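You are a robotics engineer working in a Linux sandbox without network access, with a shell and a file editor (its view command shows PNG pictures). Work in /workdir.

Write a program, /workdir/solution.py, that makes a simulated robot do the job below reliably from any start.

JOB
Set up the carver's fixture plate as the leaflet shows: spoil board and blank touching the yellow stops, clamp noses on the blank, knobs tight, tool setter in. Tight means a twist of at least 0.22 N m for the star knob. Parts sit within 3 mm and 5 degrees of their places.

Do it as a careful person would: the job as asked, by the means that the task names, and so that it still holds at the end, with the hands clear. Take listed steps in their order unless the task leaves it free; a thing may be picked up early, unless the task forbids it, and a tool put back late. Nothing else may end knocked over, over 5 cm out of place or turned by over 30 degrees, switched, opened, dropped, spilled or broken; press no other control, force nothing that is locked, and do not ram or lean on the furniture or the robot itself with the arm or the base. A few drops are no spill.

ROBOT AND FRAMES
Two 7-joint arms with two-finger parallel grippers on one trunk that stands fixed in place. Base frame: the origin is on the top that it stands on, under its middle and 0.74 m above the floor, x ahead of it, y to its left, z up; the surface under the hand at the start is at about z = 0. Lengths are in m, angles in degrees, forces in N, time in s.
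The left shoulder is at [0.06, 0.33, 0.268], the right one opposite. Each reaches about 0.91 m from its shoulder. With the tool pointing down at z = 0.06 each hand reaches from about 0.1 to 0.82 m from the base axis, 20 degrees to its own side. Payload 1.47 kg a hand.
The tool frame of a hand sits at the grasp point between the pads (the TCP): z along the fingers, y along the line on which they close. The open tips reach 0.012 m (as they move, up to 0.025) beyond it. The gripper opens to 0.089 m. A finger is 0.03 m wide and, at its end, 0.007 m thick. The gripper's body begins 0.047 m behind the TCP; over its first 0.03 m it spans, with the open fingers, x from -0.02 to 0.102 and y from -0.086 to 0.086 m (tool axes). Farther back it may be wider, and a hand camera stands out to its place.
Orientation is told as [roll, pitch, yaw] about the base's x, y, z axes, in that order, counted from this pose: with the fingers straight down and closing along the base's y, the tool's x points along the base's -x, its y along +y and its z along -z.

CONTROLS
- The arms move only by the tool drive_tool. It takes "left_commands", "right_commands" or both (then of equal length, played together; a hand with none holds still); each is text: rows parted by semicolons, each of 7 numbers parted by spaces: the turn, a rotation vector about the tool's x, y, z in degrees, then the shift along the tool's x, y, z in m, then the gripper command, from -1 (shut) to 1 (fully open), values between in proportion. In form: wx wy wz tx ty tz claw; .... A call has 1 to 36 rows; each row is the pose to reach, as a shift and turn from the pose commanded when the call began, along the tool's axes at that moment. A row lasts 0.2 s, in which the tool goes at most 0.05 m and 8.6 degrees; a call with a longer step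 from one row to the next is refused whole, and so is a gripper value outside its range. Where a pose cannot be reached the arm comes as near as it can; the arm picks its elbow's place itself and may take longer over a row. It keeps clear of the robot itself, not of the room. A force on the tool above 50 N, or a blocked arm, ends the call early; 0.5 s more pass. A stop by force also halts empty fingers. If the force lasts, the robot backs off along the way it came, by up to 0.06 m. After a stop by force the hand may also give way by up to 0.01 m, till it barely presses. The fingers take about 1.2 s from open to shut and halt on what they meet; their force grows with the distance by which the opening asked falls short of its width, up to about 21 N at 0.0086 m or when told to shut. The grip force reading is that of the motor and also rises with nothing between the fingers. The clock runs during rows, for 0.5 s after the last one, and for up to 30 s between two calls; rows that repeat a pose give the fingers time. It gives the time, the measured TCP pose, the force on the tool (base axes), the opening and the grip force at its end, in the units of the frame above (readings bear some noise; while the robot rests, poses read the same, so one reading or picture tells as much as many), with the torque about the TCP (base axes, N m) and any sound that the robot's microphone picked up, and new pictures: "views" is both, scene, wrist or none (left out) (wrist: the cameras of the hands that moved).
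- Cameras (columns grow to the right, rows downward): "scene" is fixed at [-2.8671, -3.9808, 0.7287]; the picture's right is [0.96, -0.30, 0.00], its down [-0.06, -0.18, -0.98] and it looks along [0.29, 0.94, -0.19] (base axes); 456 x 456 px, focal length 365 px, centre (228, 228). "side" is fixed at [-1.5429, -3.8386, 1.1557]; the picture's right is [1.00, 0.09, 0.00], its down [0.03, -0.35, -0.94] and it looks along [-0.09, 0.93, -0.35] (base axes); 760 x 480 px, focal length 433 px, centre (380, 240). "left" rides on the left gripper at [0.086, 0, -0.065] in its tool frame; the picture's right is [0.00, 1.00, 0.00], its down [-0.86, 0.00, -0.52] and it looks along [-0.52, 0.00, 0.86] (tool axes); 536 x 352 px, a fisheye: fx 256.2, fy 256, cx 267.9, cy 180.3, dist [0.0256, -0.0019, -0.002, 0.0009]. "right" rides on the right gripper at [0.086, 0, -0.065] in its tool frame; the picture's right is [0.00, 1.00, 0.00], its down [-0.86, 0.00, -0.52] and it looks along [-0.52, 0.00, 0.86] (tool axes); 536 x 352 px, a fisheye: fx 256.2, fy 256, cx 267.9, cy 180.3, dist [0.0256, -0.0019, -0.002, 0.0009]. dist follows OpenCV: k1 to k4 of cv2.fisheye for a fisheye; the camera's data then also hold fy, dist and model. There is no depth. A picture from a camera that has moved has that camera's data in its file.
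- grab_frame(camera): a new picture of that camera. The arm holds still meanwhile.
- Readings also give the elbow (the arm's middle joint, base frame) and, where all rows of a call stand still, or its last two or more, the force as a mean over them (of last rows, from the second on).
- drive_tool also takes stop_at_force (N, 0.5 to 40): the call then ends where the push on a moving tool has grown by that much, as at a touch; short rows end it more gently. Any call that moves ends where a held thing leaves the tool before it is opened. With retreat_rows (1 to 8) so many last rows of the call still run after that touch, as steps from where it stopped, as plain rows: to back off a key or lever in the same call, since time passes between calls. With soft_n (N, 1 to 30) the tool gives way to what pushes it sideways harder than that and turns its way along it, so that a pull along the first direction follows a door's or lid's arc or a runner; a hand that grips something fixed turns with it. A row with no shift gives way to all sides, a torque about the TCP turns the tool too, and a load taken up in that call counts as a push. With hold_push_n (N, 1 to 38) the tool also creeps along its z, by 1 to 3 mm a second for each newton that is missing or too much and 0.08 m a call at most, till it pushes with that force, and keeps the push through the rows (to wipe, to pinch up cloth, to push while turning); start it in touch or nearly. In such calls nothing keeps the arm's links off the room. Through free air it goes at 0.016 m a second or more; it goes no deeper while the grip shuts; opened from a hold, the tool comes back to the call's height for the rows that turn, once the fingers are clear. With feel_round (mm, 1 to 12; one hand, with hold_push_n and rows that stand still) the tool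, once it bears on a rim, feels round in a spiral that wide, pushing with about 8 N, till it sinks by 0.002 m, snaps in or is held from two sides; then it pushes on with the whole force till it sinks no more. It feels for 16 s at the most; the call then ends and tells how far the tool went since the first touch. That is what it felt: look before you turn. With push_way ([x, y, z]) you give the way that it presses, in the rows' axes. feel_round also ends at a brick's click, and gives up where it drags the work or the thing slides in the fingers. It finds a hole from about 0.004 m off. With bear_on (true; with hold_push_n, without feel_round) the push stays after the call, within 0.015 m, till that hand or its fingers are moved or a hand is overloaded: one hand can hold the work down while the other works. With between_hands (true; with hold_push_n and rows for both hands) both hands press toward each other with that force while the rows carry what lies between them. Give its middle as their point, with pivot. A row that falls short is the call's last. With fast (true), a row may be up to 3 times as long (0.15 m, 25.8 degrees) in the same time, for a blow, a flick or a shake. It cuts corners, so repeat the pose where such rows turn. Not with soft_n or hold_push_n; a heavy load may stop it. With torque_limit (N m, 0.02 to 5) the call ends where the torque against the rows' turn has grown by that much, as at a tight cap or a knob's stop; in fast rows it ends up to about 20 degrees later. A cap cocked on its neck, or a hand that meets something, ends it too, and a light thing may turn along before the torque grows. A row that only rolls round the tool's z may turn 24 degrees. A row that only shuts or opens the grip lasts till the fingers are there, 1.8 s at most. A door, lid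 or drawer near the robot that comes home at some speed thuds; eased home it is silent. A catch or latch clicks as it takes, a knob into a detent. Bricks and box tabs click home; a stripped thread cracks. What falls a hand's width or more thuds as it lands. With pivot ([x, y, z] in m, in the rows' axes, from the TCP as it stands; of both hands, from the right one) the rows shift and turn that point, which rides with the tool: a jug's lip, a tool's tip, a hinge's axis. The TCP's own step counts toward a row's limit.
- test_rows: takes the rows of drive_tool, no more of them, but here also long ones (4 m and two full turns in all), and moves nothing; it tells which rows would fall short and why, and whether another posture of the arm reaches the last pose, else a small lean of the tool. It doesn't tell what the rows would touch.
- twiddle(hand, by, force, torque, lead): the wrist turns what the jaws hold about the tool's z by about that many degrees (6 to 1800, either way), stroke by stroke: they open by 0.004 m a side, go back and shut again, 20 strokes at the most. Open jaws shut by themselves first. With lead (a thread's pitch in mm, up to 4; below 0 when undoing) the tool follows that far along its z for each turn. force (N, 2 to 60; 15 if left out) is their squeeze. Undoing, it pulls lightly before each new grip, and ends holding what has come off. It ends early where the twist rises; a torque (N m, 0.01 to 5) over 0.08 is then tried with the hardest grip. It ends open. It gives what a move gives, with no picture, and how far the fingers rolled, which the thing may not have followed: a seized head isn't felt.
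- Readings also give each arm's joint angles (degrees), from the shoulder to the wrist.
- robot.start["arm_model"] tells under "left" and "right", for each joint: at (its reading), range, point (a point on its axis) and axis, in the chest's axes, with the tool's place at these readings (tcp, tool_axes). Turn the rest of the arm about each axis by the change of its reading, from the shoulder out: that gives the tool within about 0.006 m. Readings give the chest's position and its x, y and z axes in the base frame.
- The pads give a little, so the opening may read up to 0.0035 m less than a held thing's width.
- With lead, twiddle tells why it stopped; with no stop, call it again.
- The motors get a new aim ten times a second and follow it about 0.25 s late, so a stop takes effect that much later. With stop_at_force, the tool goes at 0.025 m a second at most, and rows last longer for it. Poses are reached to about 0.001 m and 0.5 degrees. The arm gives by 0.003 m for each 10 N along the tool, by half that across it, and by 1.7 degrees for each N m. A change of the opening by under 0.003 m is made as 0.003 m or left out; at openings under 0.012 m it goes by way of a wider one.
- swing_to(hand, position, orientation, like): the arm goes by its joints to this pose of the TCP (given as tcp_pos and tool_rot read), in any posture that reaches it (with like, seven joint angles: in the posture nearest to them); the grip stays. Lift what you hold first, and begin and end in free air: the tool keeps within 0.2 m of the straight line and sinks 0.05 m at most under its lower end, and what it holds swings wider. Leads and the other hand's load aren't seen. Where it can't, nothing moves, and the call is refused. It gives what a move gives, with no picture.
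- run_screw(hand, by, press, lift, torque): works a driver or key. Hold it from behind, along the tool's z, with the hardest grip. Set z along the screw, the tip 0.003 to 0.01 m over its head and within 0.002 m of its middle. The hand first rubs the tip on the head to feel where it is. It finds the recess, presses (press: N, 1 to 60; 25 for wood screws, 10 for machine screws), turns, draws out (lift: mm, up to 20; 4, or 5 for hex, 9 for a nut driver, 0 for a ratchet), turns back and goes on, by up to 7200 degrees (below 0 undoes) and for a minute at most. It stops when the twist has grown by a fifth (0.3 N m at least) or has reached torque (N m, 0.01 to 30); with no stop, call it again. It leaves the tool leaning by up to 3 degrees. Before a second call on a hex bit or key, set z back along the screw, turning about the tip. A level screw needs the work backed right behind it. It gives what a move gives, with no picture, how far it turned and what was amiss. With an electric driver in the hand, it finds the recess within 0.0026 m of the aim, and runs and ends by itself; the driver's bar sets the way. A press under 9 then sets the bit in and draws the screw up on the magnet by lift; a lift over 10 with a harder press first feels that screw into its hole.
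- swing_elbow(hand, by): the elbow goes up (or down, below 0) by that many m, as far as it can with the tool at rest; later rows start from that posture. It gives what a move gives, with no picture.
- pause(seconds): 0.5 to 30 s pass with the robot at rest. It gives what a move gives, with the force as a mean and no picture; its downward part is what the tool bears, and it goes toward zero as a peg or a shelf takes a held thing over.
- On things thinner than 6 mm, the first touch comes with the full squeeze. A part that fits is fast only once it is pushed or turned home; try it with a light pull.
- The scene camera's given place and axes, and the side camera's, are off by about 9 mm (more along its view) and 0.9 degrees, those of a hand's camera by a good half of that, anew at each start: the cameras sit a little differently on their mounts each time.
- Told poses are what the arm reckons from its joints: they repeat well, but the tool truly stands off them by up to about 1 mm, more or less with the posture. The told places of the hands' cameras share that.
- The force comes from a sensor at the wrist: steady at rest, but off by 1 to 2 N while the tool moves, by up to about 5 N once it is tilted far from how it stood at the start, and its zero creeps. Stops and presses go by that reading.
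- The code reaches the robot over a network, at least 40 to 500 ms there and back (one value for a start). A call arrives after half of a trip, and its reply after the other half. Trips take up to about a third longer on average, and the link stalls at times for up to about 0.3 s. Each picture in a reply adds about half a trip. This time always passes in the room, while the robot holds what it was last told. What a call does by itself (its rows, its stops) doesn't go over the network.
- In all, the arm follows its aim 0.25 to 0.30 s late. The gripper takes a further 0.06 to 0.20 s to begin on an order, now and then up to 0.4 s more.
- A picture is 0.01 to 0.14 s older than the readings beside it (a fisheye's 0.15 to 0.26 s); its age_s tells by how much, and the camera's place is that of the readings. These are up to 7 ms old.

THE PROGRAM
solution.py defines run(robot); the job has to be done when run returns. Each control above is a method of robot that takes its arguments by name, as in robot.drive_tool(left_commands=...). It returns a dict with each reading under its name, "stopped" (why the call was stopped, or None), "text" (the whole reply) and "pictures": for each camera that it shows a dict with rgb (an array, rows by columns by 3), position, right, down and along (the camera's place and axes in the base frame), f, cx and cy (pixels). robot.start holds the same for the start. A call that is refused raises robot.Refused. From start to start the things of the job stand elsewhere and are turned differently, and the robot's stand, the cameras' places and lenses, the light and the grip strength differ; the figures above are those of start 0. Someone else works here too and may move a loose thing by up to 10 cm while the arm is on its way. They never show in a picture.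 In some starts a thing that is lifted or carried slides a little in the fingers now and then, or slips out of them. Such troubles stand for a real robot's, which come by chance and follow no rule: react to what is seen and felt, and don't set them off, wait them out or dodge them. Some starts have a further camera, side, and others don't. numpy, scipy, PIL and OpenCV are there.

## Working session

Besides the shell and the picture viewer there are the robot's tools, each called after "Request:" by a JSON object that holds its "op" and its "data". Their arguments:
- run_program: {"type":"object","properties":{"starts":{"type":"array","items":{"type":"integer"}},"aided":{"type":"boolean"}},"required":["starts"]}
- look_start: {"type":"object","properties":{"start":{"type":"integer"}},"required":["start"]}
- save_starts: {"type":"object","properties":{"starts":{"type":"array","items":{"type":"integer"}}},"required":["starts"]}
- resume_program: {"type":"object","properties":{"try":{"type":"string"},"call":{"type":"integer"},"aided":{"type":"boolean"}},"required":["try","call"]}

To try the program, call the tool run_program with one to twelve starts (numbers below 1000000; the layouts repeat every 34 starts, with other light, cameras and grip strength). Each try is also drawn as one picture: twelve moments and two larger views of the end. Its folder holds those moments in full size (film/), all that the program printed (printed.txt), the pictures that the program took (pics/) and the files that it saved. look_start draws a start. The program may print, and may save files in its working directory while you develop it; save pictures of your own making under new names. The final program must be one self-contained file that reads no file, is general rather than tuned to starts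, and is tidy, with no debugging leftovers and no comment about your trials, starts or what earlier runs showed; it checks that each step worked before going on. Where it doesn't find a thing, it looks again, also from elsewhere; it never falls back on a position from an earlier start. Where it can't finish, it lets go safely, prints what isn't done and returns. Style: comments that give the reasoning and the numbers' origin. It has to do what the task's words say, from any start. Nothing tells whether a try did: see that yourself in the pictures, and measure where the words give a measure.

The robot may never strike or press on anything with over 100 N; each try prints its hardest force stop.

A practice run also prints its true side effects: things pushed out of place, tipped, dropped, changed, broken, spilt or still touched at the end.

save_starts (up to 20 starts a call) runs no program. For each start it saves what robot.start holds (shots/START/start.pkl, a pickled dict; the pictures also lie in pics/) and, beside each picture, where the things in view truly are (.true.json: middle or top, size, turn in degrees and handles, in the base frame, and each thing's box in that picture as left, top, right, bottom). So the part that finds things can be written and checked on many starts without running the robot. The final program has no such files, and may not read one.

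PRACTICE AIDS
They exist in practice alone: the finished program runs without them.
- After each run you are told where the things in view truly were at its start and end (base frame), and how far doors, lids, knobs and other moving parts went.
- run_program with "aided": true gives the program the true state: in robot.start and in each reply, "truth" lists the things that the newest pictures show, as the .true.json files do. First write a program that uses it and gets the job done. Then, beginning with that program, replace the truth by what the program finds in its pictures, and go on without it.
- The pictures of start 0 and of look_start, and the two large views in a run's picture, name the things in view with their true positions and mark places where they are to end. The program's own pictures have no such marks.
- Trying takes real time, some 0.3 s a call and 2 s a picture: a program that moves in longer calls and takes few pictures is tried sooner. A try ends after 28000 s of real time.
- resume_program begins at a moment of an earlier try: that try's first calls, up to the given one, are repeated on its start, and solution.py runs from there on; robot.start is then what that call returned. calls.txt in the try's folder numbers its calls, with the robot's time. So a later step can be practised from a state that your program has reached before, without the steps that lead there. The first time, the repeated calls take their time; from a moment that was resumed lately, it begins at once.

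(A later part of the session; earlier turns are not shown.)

```bash
cd /workdir && cat src/f_job.py
```

```text
# ------------------------------------------------------------------------------- handling a part

# A push that counts as a touch: the force reading is off by up to 2 N while the tool moves.
TOUCH = 4.5
# At rest the reading is steady, and this push will do: both boards slide under 1.5 N.
SNUG = 2
# A push that counts as running into something on a way that should be free.
BUMP = 8
# Near a touch each row goes 1 mm: a stop acts 0.25 s late and the arm gives 0.3 mm for each N.
CREEP = 0.001
# How far a part may be off the planned grip, along and about the tool's axes: just gripped, it
# still stands at the height at which it was seen; once lifted it can slide any way along the pads.
GRIPPED = np.array([0.003, 0.0003, 0.0002, 0.005, 0.01, 0.005])
FIRM = np.array([0.0002, 0.0003, 0.0002, 0.005, 0.005, 0.005])
SLIDING = np.array([0.001, 0.0003, 0.004, 0.005, 0.1, 0.005])


class Handler:
    """Picks parts up, carries them and sets them down, with whichever arm the plan names.

    part is the one being worked on. Grasps are planned as if a knob were round; spun is the turn
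    about its axis from that to where its lobes really are.
    """

    def __init__(self, bench):
        self.bench = bench
        self.part = self.grasp = self.spun = None

    @property
    def arm(self):
        return self.bench.arm

    @property
    def holding(self):
        return self.part is not None and self.part.held is not None

    def descend(self, tool, above, slant=0):
        """Come down to a little above a tool pose, ready to stop at anything in the way."""
        arm, target = self.arm, shift(above * Z) @ tool
        bend = target @ shift(-slant * Z)
        over = shift(max(arm.T[2, 3] - bend[2, 3], 0) * Z) @ bend
        if not arm.can_drive([over, bend, tool, bend, over]):
            raise Trouble("the arm cannot come down there")
        arm.slant = slant
        rows = line(arm.T, over, 0.01) + line(over, bend, 0.005) + line(bend, target, 0.005) * bool(slant)
        if arm.drive(rows, stop_at_force=BUMP):
            raise Trouble("the hand met something on its way down")
        if norm((arm.T - target)[:3, 3]) > 0.003:
            raise Trouble("the arm fell short on its way down")

    def lower(self, tool, above, below):
        """Creep down through a tool pose until something is felt; tells how far above it that was."""
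        self.arm.move(shift(-below * Z) @ tool, CREEP, shift(above * Z) @ tool, stop_at_force=TOUCH)
        return self.arm.T[2, 3] - tool[2, 3]

    def hold(self, held):
        self.part.held, self.part.T = held, self.arm.T @ held
        self.grasp = self.grasp._replace(held=held)
        self.arm.load = apply(held, self.part.shape.corners)

    def in_hand(self, view, held, leeway, searches=(6, 4, 3, 3)):
        """The held part's pose in the tool frame as a view has it, and the misfit.

        Any change of colour counts as an edge: the hand's shadow and the glare alter the part's own.
        """
        T, misfit = fit(self.part.shape, view.tool @ held @ self.spun, [view], leeway, view.tool[:3, :3], searches, ANY)
        return inv(view.tool) @ T @ inv(self.spun), misfit

    def pick(self, part, way, grasp):
        arm, self.part, self.grasp, self.spun = self.arm, part, grasp, inv(way.tool @ grasp.held) @ part.T
        self.descend(way.tool, 0.008, way.slant)
        part.views = []
        arm.move(way.tool, 2 * CREEP, shift(0.008 * Z) @ way.tool, stop_at_force=BUMP)
        if arm.T[2, 3] > way.tool[2, 3] + 0.0025:
            raise Trouble("the fingers met something beside it")
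        # The pads centre the part between them; along them it stays where it was.
        expected = shift((inv(arm.T) @ way.tool)[:3, 3] * (1, 0, 1)) @ grasp.held
        arm.set_opening(0)
        # The pads give by up to 3.5 mm, and a knob is 3 mm wider over two opposite lobes.
        if not -0.0045 < arm.opening - grasp.width < 0.0035:
            raise Trouble("the fingers did not close on it")
        view = self.bench.showing(part, arm.T @ expected, arm.picture())
        # A pose well off the expected one has to suit the edges clearly better.
        fits = [self.in_hand(view, shift(x * X) @ expected, GRIPPED) for x in (0, -0.012, -0.006, 0.006, 0.012)]
        held, misfit = min(fits, key=lambda result: result[1] + CLEARLY * (norm((result[0] - expected)[:3, 3]) > 0.004))
        seen, coloured = view.agreement(part.shape, arm.T @ held)
        dev("grip", part.shape.name, arm.side, "tilt", round(angle(way.tool[:3, 2], -Z)), "open", arm.opening, "at", part.middle, "fit", (held - expected)[:3, 3] * 1000, misfit, seen, coloured, "q", np.degrees(arm.q).round().astype(int).tolist())
        dev("   way up", misfit, self.in_hand(view, expected @ CLAMP.reversed, GRIPPED)[1] - misfit, part.T[2, :3], TRUE(part)) if part.shape is CLAMP else None
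        # Rolled over onto its back a clamp looks much the same; only this picture is close enough to tell.
        if part.shape is CLAMP and self.in_hand(view, expected @ CLAMP.reversed, GRIPPED)[1] < misfit - CLEARLY / 3:
            part.T = part.T @ CLAMP.reversed
            raise Trouble("it lies the other way up")
        # In deep shade between the fingers, little of the part's colour is left.
        if seen < 0.2:
            held = expected
        elif coloured < 0.15 or (misfit > 0.7 and seen > 0.6) or norm((held - expected)[:3, 3]) > 0.005:
            raise Trouble("it does not sit in the fingers as planned")
        part.picked.append(part.T)
        # The sighting before the grip and the one in it are about equally good.
        self.hold(blend(expected, held, 0.5 * (misfit < 0.5)))
        if arm.move(shift(LIFT_OFF * Z) @ arm.T, 0.005, stop_at_force=2 * BUMP):
            self.let_go()
        if not self.holding or arm.rise():
            raise Trouble("it did not come up with the hand")

    def has_slid(self):
        """Take up a new pose in the fingers if it suits the newest picture clearly better."""
        if self.arm.opening < self.grasp.width - 0.006:
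            raise Trouble("it has slipped out of the fingers")
        view = self.arm.view()
        as_before = self.in_hand(view, self.part.held, FIRM, (3, 3))[1]
        starts = [shift([x, 0, z]) @ self.part.held for x, z in ((0, 0), (0, 0.003), (0, 0.006), (0, 0.01), (0.003, 0))]
        held, misfit = min((self.in_hand(view, start, SLIDING) for start in starts), key=lambda result: result[1])
        dev("in hand", (held - self.part.held)[:3, 3] * 1000, np.degrees(rotation_between(self.part.held, held))[1], as_before, misfit, "SLID" * int(misfit < as_before - 0.12))
        if misfit > as_before - CLEARLY:
            return False
        self.hold(held)
        return True

    def carry(self, goals, square=False):
        """Bring the held part over the handiest goal; returns that goal and the view from there."""
        for _ in range(3):
            way = plan_delivery(self.arm, self.part.shape, self.grasp, goals,
                                self.bench.relief(without=self.part), square)
            if way is None:
                raise Trouble("there is no room to set it down as it is held")
            goal = way.tool @ self.part.held
            self.bench.send(self.arm, way.posture)
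            view = self.bench.look()
            if not self.has_slid():
                return goal, view
        raise Trouble("it keeps sliding in the fingers")

    def let_go(self, slack=0.004):
        part = self.part
        part.T = self.arm.T @ part.held
        self.arm.set_opening(self.grasp.width + 2 * slack)
        part.held, self.arm.load, part.views = None, NO_LOAD, []

    def leave(self):
        if self.arm.rise():
            raise Trouble("the hand caught on something as it rose")

    def lay_by(self):
        """Set the held part down on a bare spot, as nearly upright as the grip allows.

        If it has turned in the fingers, it may have to come down askew or just as it hangs.
        """
        arm, part, bench = self.arm, self.part, self.bench
        self.leave()
        askew = [[turn(inv(part.held)[:3, 1], a) for a in (lean, -lean)] for lean in (5, 15, 30)]
        upright, *others = attitudes(part.shape, part.picked[-1])
        for turns in (upright, askew[0], *others, *askew[1:], [TOOL_DOWN @ part.held]):
            goals = lay_bys(bench, part, turns)
            if plan_delivery(arm, part.shape, self.grasp, goals, bench.relief(without=part)):
                break
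        tool = self.carry(goals)[0] @ inv(part.held)
        self.descend(tool, 0.006)
        self.lower(tool, 0.006, 0.006)
        # A steep board needs room to topple between the fingers.
        self.let_go(0.016 if part.shape in BOARDS and part.lean > 45 else 0.006)
        self.leave()
        bench.digest(bench.look(), part)

    def slide(self, part, way, move, by_top):
        """Slide a part along with the shut fingertips, pressing on its top or pushing it from behind."""
        arm = way.arm
        self.bench.send(arm, way.posture, 0)
        self.descend(way.tool, 0.004 * by_top)
        part.views = []
        if not by_top:
            arm.move(shift(move) @ arm.T, 0.003, stop_at_force=BUMP)
            part.T = shift((arm.T - way.tool)[:3, 3] * (1, 1, 0) - RUN_UP * unit(move)) @ part.T
            # The tips may have got under its side.
            arm.move(shift(-0.01 * unit(move)) @ arm.T)
        elif self.lower(way.tool, 0.004, 0.004) > -0.0035:
            # The pressure needs a second to build up.
            arm.drive([arm.T] * 5 + line(arm.T, shift(move) @ arm.T, 0.004), hold_push_n=TOUCH)
            part.T = shift(move) @ part.T
        self.leave()

    def recover(self):
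        """After a mishap: put down what is still held, get clear, and look at what lies below."""
        arm, part = self.arm, self.part
        if part is not None and part.shape in BOARDS and part.picked and part.place is None:
            self.bench.dropped.add(part.shape)
        if self.holding and arm.opening > self.grasp.width - 0.006:
            return self.lay_by()
        if self.holding:
            self.bench.parts.remove(part)
            part.held, arm.load = None, NO_LOAD
        if arm.opening > arm.aim + 0.003:
            arm.set_opening(arm.opening + 0.008)
        self.leave()
        arm.set_opening(max(arm.aim, 0.04))
        self.bench.digest(self.bench.look(), part)


# --------------------------------------------------------------------------------------- the job

Step = collections.namedtuple("Step", "shape place")
# The leaflet's steps in their order, each part with its pose in the plate's frame.
STEPS = ([Step(STOP, shift([*xy, -SPIGOT])) for xy in STOP_HOLES]
         + [Step(SPOIL, turn(Z, 90)), Step(BLANK, shift(SPOIL.height * Z) @ turn(Z, 90))]
         + [Step(POST, shift([*xy, -SPIGOT])) for xy in POST_HOLES]
         + [Step(CLAMP, shift([*xy, STACK]) @ turn(Z, 180 * (xy[0] > 0)) @ shift(-CLAMP_HOLE)) for xy in STUDS]
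         + [Step(KNOB, shift([*xy, STACK + CLAMP.height])) for xy in STUDS]
         + [Step(SETTER, shift([*POCKET, -POCKET_DEPTH]))])
# How far above its place a part first meets the rim of its hole or the tip of its stud.
ENTRY = {**SUNK, CLAMP: STUD_HEIGHT - STACK, KNOB: STUD_HEIGHT - STACK - CLAMP.height}
# Offsets to try where a part does not go in: rings no further apart than the fits are loose.
SEARCH = [r * turn(Z, a)[:3, 0]
          for r, spacing in ((0, 360), (0.0012, 60), (0.0024, 36)) for a in range(0, 360, spacing)]
# The studs' pitch in mm, and a twist with a good margin over the 0.22 N m that counts as tight.
PITCH, TIGHT = 1.25, 0.3


class Job(Handler):
    def __init__(self, robot):
        super().__init__(Bench(robot))
        self.fitted = [None] * len(STEPS)

    def open_steps(self):
        return [n for n, part in enumerate(self.fitted) if part is None or part.place is None]

    def work(self):
        """Do the first open step until none is left; a step opens again if its part is disturbed."""
        self.bench.get_bearings()
        self.bench.survey()
        tries, upset = collections.Counter(), False
        while self.open_steps():
            n = self.open_steps()[0]
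            tries[n] += 1
            if tries[n] > 20:
                raise Trouble(f"the {STEPS[n].shape.name} could not be put in its place")
            try:
                if upset:
                    self.recover()
                    upset = False
                self.attempt(n, tries[n] % 3 == 0)
                for arm in self.bench.arms if n not in self.open_steps() else ():
                    arm.shunned.clear()
            except Trouble as trouble:
                print(f"{STEPS[n].shape.name}: {trouble}.")
                # Whatever the cause, another posture is worth trying next.
                self.arm.shunned.append(self.arm.tried)
                upset = True

    def attempt(self, n, afresh):
        """A board that lies nearly in its place is only pushed home, unless that has failed twice."""
        step = STEPS[n]
        for part in self.bench.loose(step.shape) if step.shape in BOARDS and not afresh else ():
            off = cdist(apply(part.T, step.shape.corners), apply(self.bench.plate @ step.place, step.shape.corners))
            if off.min(1).max() < 0.012:
                self.part = part
                return self.finish(n)
        return self.seat(n) if self.fetch(step) else self.lay_by()

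    def goals(self, step):
        spin = ROUND if step.shape is KNOB else step.shape.spin
        # A board is set down 3 mm short of the stops and then pushed up to them.
        place = shift(-0.003 * (X + Y) * (step.shape in BOARDS)) @ step.place
        return [self.bench.plate @ place @ turn(Z, a) for a in range(0, 360, spin)]

    def choose(self, step):
        """The next move as (part, way, grasp, whether it ends in the step's place).

        A part that cannot go there in one move is first stood on a bare spot; one that cannot
        be picked at all has its neighbours cleared away.
        """
        bench = self.bench
        footprint = apply(bench.plate @ step.place, step.shape.corners)
        parts = sorted(bench.loose(step.shape),
                       key=lambda part: (not bench.on_plate(part.middle), part is not self.part,
                                         part.lean > 30, part.misfit > 0.4))
        if not parts:
            raise Trouble("none is to be seen")
        intruders = [part for part in bench.movable()
                     if beyond(footprint, apply(part.T, part.shape.skin)).min() < 0.004]
        gaps = {part: beyond(np.vstack(part.bodies), apply(parts[0].T, step.shape.skin)).min()
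                for part in bench.movable() if part not in parts}
        neighbours = sorted((part for part in gaps if gaps[part] < 0.06), key=gaps.get)
        for twist, in_the_way in ((PLAIN_TWIST, []), (np.inf, neighbours)):
            for part in parts:
                if not bench.lying_on(part) and not set(intruders) - {part}:
                    flat = step.shape in BOARDS and part.lean < 10
                    plan = plan_move(bench, part, self.goals(step), twist, square=step.shape is KNOB, anyhow=flat)
                    if plan:
                        return part, *plan, True
            for part in [*intruders, *bench.lying_on(parts[0]), *parts, *in_the_way]:
                for turns in attitudes(part.shape, part.T):
                    plan = (not bench.lying_on(part)
                            and plan_move(bench, part, lay_bys(bench, part, turns), twist, anyhow=True))
                    if plan:
                        return part, *plan, False
        self.part = parts[0]
        plan = self.part.certain and plan_slide(bench, self.part)
        if plan:
            dev("slide", self.part.middle, plan[1], plan[2], plan[0].arm.side, plan[0].tool[:3, 2], np.degrees(plan[0].posture).round().tolist())
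            self.slide(self.part, *plan)
        bench.inspect(self.part)
        raise Trouble("it had to be slid into the open" if plan else "no hand can get at it")

    def fetch(self, step):
        """Pick up the part that has to move next; tells whether it can go straight to its place."""
        bench = self.bench
        if not bench.loose(step.shape):
            bench.survey([step.shape], [] if self.part is None else [self.part.middle])
        looked_at, inspected = None, []
        for _ in range(8):
            self.part, way, grasp, direct = self.choose(step)
            # Someone may move things while the arm is on its way, so the last look is from close by.
            to_go = way.tool @ shift(-way.slant * Z) - self.arm.T
            ready = looked_at is self.part and way.arm is self.arm and norm(to_go[:2, 3]) < 0.03
            bench.send(way.arm, way.posture, way.opening)
            if ready:
                self.pick(self.part, way, grasp)
                return direct
            bench.digest(bench.look(), self.part)
            if self.part in bench.parts and not self.part.certain and self.part not in inspected:
                bench.inspect(self.part)
                inspected.append(self.part)
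            if self.part not in bench.parts:
                raise Trouble("it is no longer where it was")
            looked_at = self.part
        raise Trouble("it does not stay in one place")

    def seat(self, n):
        bench, part, step = self.bench, self.part, STEPS[n]
        goal, view = self.carry(self.goals(step), part.shape is KNOB)
        plate = plate_seen_from(view, bench.plate, goal[:3, 3])
        dev("plate", (plate - bench.plate)[:3, 3] * 1000)
        tool = plate @ inv(bench.plate) @ goal @ inv(part.held)
        if part.shape in BOARDS:
            self.lay_board(tool)
        elif part.shape is KNOB:
            self.screw_down(tool)
        else:
            self.insert(tool, ENTRY[part.shape])
        self.leave()
        self.finish(n)

    def finish(self, n):
        part, place = self.part, STEPS[n].place
        if part.shape in BOARDS:
            self.push_home(part, place)
        self.fitted[n], part.place, part.T = part, place, self.bench.plate @ place
        self.bench.dropped.discard(part.shape)
        self.check(part)

    def insert(self, tool, entry):
        """Feel a pin or the setter into its hole, or a clamp over its stud."""
        self.descend(tool, entry + 0.004)
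        for offset in SEARCH:
            aim = shift(offset) @ tool
            height = self.lower(aim, entry + 0.002, 0.003)
            dev("insert", offset * 1000, (self.arm.T - tool)[:3, 3] * 1000, self.arm.force)
            if height < entry / 2:
                return self.let_go()
            self.arm.move(shift((entry + 0.003) * Z) @ aim)
        raise Trouble("it does not go in")

    def lay_board(self, tool):
        self.descend(tool, 0.005)
        height = self.lower(tool, 0.005, 0.004)
        dev("board", (self.arm.T - tool)[:3, 3] * 1000)
        if height > 0.003:
            raise Trouble("it does not come down flat")
        self.let_go()

    def push_home(self, board, place):
        """Push lengthwise, then across with the fingers apart to square the board, until a look shows it home.

        Only the very last push is firm: a board that slides along a stop under load may jump off it.
        """
        for allowed in (PLAY, 1.5 * PLAY, 2 * PLAY):
            self.push_boards(Y, 0)
            self.push_boards(X, 0.03, firmly=board.shape is BLANK)
            board.T = self.bench.plate @ place
            gap, lean = self.bench.against_stops(board, self.fitted[:len(STOP_HOLES)])
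            dev("against", gap * 1000, lean)
            if lean > 3.5:
                raise Trouble("it leans a stop over")
            if gap < allowed:
                return
        raise Trouble("it does not stay against the stops")

    def push_boards(self, direction, opening, firmly=False):
        """Push the boards up to the stops with the fingers' edges; firmly: until the stops push back.

        The stops sit loose in their holes, and a blank that stands 1 mm proud of the spoil board
        leans them over by 6 degrees. So the edges span both boards, with the tips a little ahead.
        """
        bench = self.bench
        home = apply(STEPS[3].place, SPOIL.corners) @ direction
        now = [apply(inv(bench.plate) @ part.T, part.shape.corners) @ direction for part in bench.parts
               if part.shape in BOARDS and bench.on_plate(part.middle)]
        gap = home.min() - np.min([home, *now]) + 0.006
        edge = (bench.plate @ shift((home.min() + PLAY / 2 - gap) * direction + 0.006 * Z)
                @ turn(np.cross(direction, Z), 3))
        spot = tip_reach(opening) * Z - FINGER_WIDTH / 2 * direction
        tools = [edge @ tool_pose(spot, angle(X, direction) + flip) for flip in (0, 180)]
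        options = itertools.chain(*ways(bench.arms, tools, [opening] * 2, bench.relief(), [0]))
        way = min(options, key=lambda way: way.cost + (way.arm is not self.arm), default=None)
        if way is None:
            raise Trouble("there is no room to push it up to the stops")
        arm, along = way.arm, bench.plate[:3, :3] @ direction
        bench.send(arm, way.posture, way.opening)
        self.descend(way.tool, 0)
        idle = arm.feel(0 * along)

        def short():
            return gap + (way.tool - arm.T)[:3, 3] @ along

        arm.move(shift(short() * along) @ arm.T, CREEP, stop_at_force=TOUCH)
        # A stop by force comes late, at some 10 N, so the rest is felt in small steps.
        met = False
        for _ in range(15):
            if not met and (firmly or short() > PLAY / 2):
                met = (idle - arm.feel(0.3 * CREEP * along)) @ along > SNUG
        home = short() < 2 * PLAY and (met or not firmly)
        dev("push", direction, short() * 1000, gap * 1000, met)
        arm.move(shift(-0.006 * along) @ arm.T)
        self.leave()
        if not home:
            raise Trouble("it does not meet the stops")

    def screw_down(self, tool):
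        arm, entry = self.arm, ENTRY[KNOB]
        self.descend(tool, entry + 0.004)
        height = self.lower(tool, entry + 0.004, 0.003 - entry)
        dev("knob on stud", (arm.T - tool)[:3, 3] * 1000, arm.force)
        if abs(height - entry) > 0.0025:
            raise Trouble("it does not meet the stud's tip")
        rolled, travel = 0, 360e3 * entry / PITCH
        while rolled < 1.5 * travel:
            stopped = arm.call("twiddle", hand=arm.side, by=900, lead=PITCH, torque=TIGHT)
            rolled += arm.reply["fingers rolled"]
            dev("twiddle", (arm.T - tool)[:3, 3] * 1000, rolled, stopped, np.degrees(arm.q).round().astype(int).tolist())
            # One rise of the twist may be a jolt; it counts when a fresh grip meets it again at once.
            if stopped and arm.reply["fingers rolled"] < 15:
                break
        self.let_go()
        if "torque asked" not in (stopped or ""):
            raise Trouble("it does not get tight")
        if rolled < 0.85 * travel:
            raise Trouble("it got tight before it was down on the clamp")

    def check(self, newest):
        """Look over the fitted parts; one that two views show astray counts as loose again.

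        The newest needs more views that show it right than astray; for the others one will do.
        """
        bench = self.bench
        if self.arm.aim < 0.04:
            self.arm.set_opening(0.04)
        views = [bench.look()]
        # A knob that has got tight on its stud can be nowhere else.
        for part in [part for part in self.fitted
                     if part is not None and part.place is not None and part.shape is not KNOB]:
            verdicts = collections.Counter()
            for looks in range(5):
                if looks:
                    views.append(bench.look_at(part.middle, 0.2, unlike=views[-2:]))
                astray, T = bench.astray(part, views[-1])
                verdicts[astray] += 1
                if verdicts[True] == 2:
                    print(f"The {part.shape.name} is not in its place.")
                    part.place, part.T = None, T
                    break
                cleared = verdicts[False] > verdicts[True] if part is newest else verdicts[False] or not verdicts[True]
                if cleared:
                    break
        bench.digest(views[-1])

    def stand_down(self):
        """Put down what is still held, take both hands clear, and tell what is left undone."""
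        for action in [self.recover] * 2 * bool(self.open_steps()) + [arm.retire for arm in self.bench.arms]:
            try:
                action()
            except Trouble as trouble:
                print(f"While standing down: {trouble}.")
        undone = [STEPS[n].shape.name for n in self.open_steps()]
        print("Not done: " + ", ".join(undone) + "." if undone else "The fixture is set up.")


def run(robot):
    job = Job(robot)
    try:
        job.work()
    except Trouble as trouble:
        print(f"Giving up: {trouble}.")
    job.stand_down()
```

```bash
cd /workdir && cp /tmp/final_d.py solution.py && cp -r src /tmp/src_e1 && cat t106.py && echo ------- && cat t102.py && echo ------ && cat x_dropb.py && echo ----- && cat t99.py | head -70
```

```text
from t102 import *
lib.COLOURS[:]=[WOODS]
for o in cases():
    if o['name']=='blank':
        out=[]
        for i,v,p in o['views']:
            b,sh=fresh(o);b.set_plate(p);v=cp(v);b.annotate(v);sp=b.parts[3]
            out.append('%.2f/%.2f'%(fit(SPOIL,sp.T,[v],SEATED*10)[1],v.agreement(SPOIL,sp.T)[0]))
        print(o['id'],o['t']['centre'],o['t']['tilt'],out)
o=[o for o in cases() if o['id']=='056_start5/2'][0]
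B,sh=fresh(o)
for i,v,p in o['views']:B.set_plate(p);B.digest(cp(v),(B.loose(sh)+[None])[0])
p=B.loose(sh)[0]
for a in B.arms:a.q=REST
print(apply(inv(B.plate)@p.T,sh.corners)*1000)
rel=B.relief(without=p)
for roll in np.arange(10,p.lean,10):
    gs=list(edge_grasps(sh,p.T,roll))
    print(roll,len(gs),[(rel.margin(apply(g.tool,hand_skin(round(g.width,4),round(g.width+.006,4)))),round(apply(g.tool,hand_corners(g.width))[:,2].min()*1000-18,1)) for g in gs][:12])
-------
# dropped boards: each view alone and all in turn. python3 t102.py [substring]
from lib import *
from t96 import put
import lib
BN={'spoil board':SPOIL,'thick carving blank':BLANK}
def cases():
    for f in sorted(glob.glob('cases/drops_*.pkl')):
        st,out=pickle.load(open(f,'rb'))
        for k,o in enumerate(out):
            vs=[]
            for i,d,p,tr in o['views']:
                v=View.__new__(View);vars(v).update(d);vs.append((i,v,p))
            o['views']=vs;o['st']=st;o['id']=f"{o['run']}/{k}";yield o
def fresh(o):
    b=Bench(Fake(o['st']));b.plate=o['views'][0][2];vars(b.room).update(o['room']);sh=BN.get(o['name'],BLANK)
    for s in STEPS[:3+(sh is BLANK)]:put(b,s.shape,b.plate@s.place,s.place)
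    for n,t in o['known'].items():
        w=NAMES[n]
        if w is not sh and not(w is SPOIL and sh is BLANK):put(b,w,w.resting(turn(Z,t['yaw']),t['centre'],t['foot_top_z'][0]))
    b.dropped={sh};return b,sh
def tell(b,sh,t):
    ps=b.loose(sh)
    if not ps:return False,'NONE'
    p=ps[0];e=(p.middle-t['centre'])*1000;tl=min(t['tilt'],180-t['tilt']);ln=min(p.lean,180-p.lean)
    ok=norm(e)<4 and abs(ln-tl)<4
    return ok,f"{'ok ' if ok else 'BAD'} err {np.round(e,1)} lean {ln:.0f}/{tl} misfit {p.misfit:.2f} range {p.range:.2f} n{len(p.views)}"
def cp(v):
    v=copy.copy(v);v.clear=v.clear.copy();v.on_bench=v.on_bench.copy();v.painted={};return v
if __name__=='__main__':
    lib.COLOURS[:]=[WOODS];tally=collections.Counter()
    for o in cases():
        if sys.argv[1:] and not any(a in o['id'] for a in sys.argv[1:]):continue
        print('==',o['id'],o['name'],o['t']['centre'],o['t']['tilt']);ims=[]
        B,sh=fresh(o)
        for i,v,p in o['views']:
            b,sh=fresh(o);b.set_plate(p);t0=time.time();v1=cp(v);b.digest(v1);ok,s=tell(b,sh,o['t']);t1=time.time()
            B.set_plate(p);B.digest(cp(v),(B.loose(sh)+[None])[0]);OK,S=tell(B,sh,o['t']);tally['one',ok]+=1;tally['seq',OK]+=1
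            print(f'  {i:4d} {t1-t0:.1f}s {s:72s} | {S}',[q.shape.name[:5] for q in B.parts if q.shape in WOODS] if len([q for q in B.parts if q.shape in WOODS])!=3 else '',flush=True)
            ims.append(draw(v1,[q for q in b.parts if q.shape in WOODS],1))
        if sys.argv[1:]:sheet('v/p.png',ims,3)
    print(sorted(tally.items()))
------
DICE = np.random.default_rng()
DROPPED = collections.Counter()
del STEPS[5:]
_seat = Job.seat
def seat(self, n):
    part = self.part
    if part.shape in BOARDS and DROPPED[part.shape] < 3:
        DROPPED[part.shape] += 1
        self.carry(self.goals(STEPS[n]))
        arm = self.arm
        far = DICE.random() < 0.4
        move = [DICE.normal(0, .02), DICE.uniform(.08, .2), 0] if far else [DICE.normal(0, .012), DICE.uniform(-.02, .06), 0]
        T = shift(move) @ arm.T @ turn(Z, DICE.uniform(-70, 70) if far else DICE.normal(0, 15))
        rows = line(arm.T, T, 0.03)
        if arm.can_drive(rows): arm.drive(rows)
        arm.set_opening(FULL_OPENING)
        arm.set_opening(0)
        print('TEST DROP', part.shape.name)
        raise Trouble('test drop')
    _seat(self, n)
Job.seat = seat
_pick = Handler.pick
def pick(self, part, way, grasp):
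    dev('   to pick', part.shape.name, 'roll', round(np.degrees(np.arcsin(grasp.held[1, 2]))), 'width', grasp.width, TRUE(part))
    _pick(self, part, way, grasp)
Handler.pick = pick
class Enough(Exception): pass
FAILS = [0]
_attempt = Job.attempt
def attempt(self, n, afresh):
    try:
        _attempt(self, n, afresh)
        FAILS[0] += 1 if n in self.open_steps() else -FAILS[0]
    except Trouble as t:
        FAILS[0] = 0 if 'test' in str(t) else FAILS[0] + (3 if 'none is' in str(t) else 1)
        if FAILS[0] > 6:
            print(t); raise Enough()
        raise
    if FAILS[0] > 6: raise Enough()
Job.attempt = attempt
-----
# can the planner deal with the landings? python3 t99.py name [seeds]
from t98 import *
import cam
STARTS={}
def job_of(c):
    if c['layout'] not in STARTS:STARTS[c['layout']]=cam.start(c['layout'])
    b=Bench(Fake(STARTS[c['layout']]));b.plate=c['plate'];vars(b.room).update(c['room'])
    for a in b.arms:a.swing(REST)
    j=Job.__new__(Job);j.bench=b;j.grasp=None;j.fitted=[None]*len(STEPS)
    ps=[put(b,BY[n],T,pl) for n,T,pl in c['parts']];j.part=p=ps[c['k']]
    sh=p.shape
    if sh in BOARDS and p.T[2,2]<0:p.T=p.T@sh.reversed
    # only the fallen one counts
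    for q in b.loose(sh):
        if q is not p:q.shape=copy.copy(sh)
    return j,p
class Slid(Exception):pass
def _slide(s,*a):raise Slid(a)
if __name__=='__main__':
    Handler.slide=_slide
    cs=pickle.load(open(f'cases/{sys.argv[1]}.pkl','rb'));tally=collections.Counter()
    for c in cs:
        if sys.argv[2:] and str(c['seed']) not in sys.argv[2:]:continue
        j,p=job_of(c);t0=time.time()
        try:
            q,way,g,direct=j.choose(STEPS[c['n']]);r='direct' if direct else 'other' if q is not p else 'lay by'
        except Slid as e:r='slide'
        except Trouble as e:r='STUCK'
        tally[p.shape.name,r]+=1
        if r in('STUCK','slide') or sys.argv[2:]:print(r,('roll %.0f hand %.0f w %.3f'%(np.degrees(np.arcsin(g.held[1,2])),np.degrees(np.arcsin(way.tool[2,1])),g.width)) if r=='lay by' else '',c['seed'],p.shape.name,'at',apply(inv(c['plate']),p.middle).round(3),'x',p.T[:3,0].round(2),'y',p.T[:3,1].round(2),'lean %.0f'%p.lean,'%.0fs'%(time.time()-t0),flush=True)
    print(sorted(tally.items()))
```

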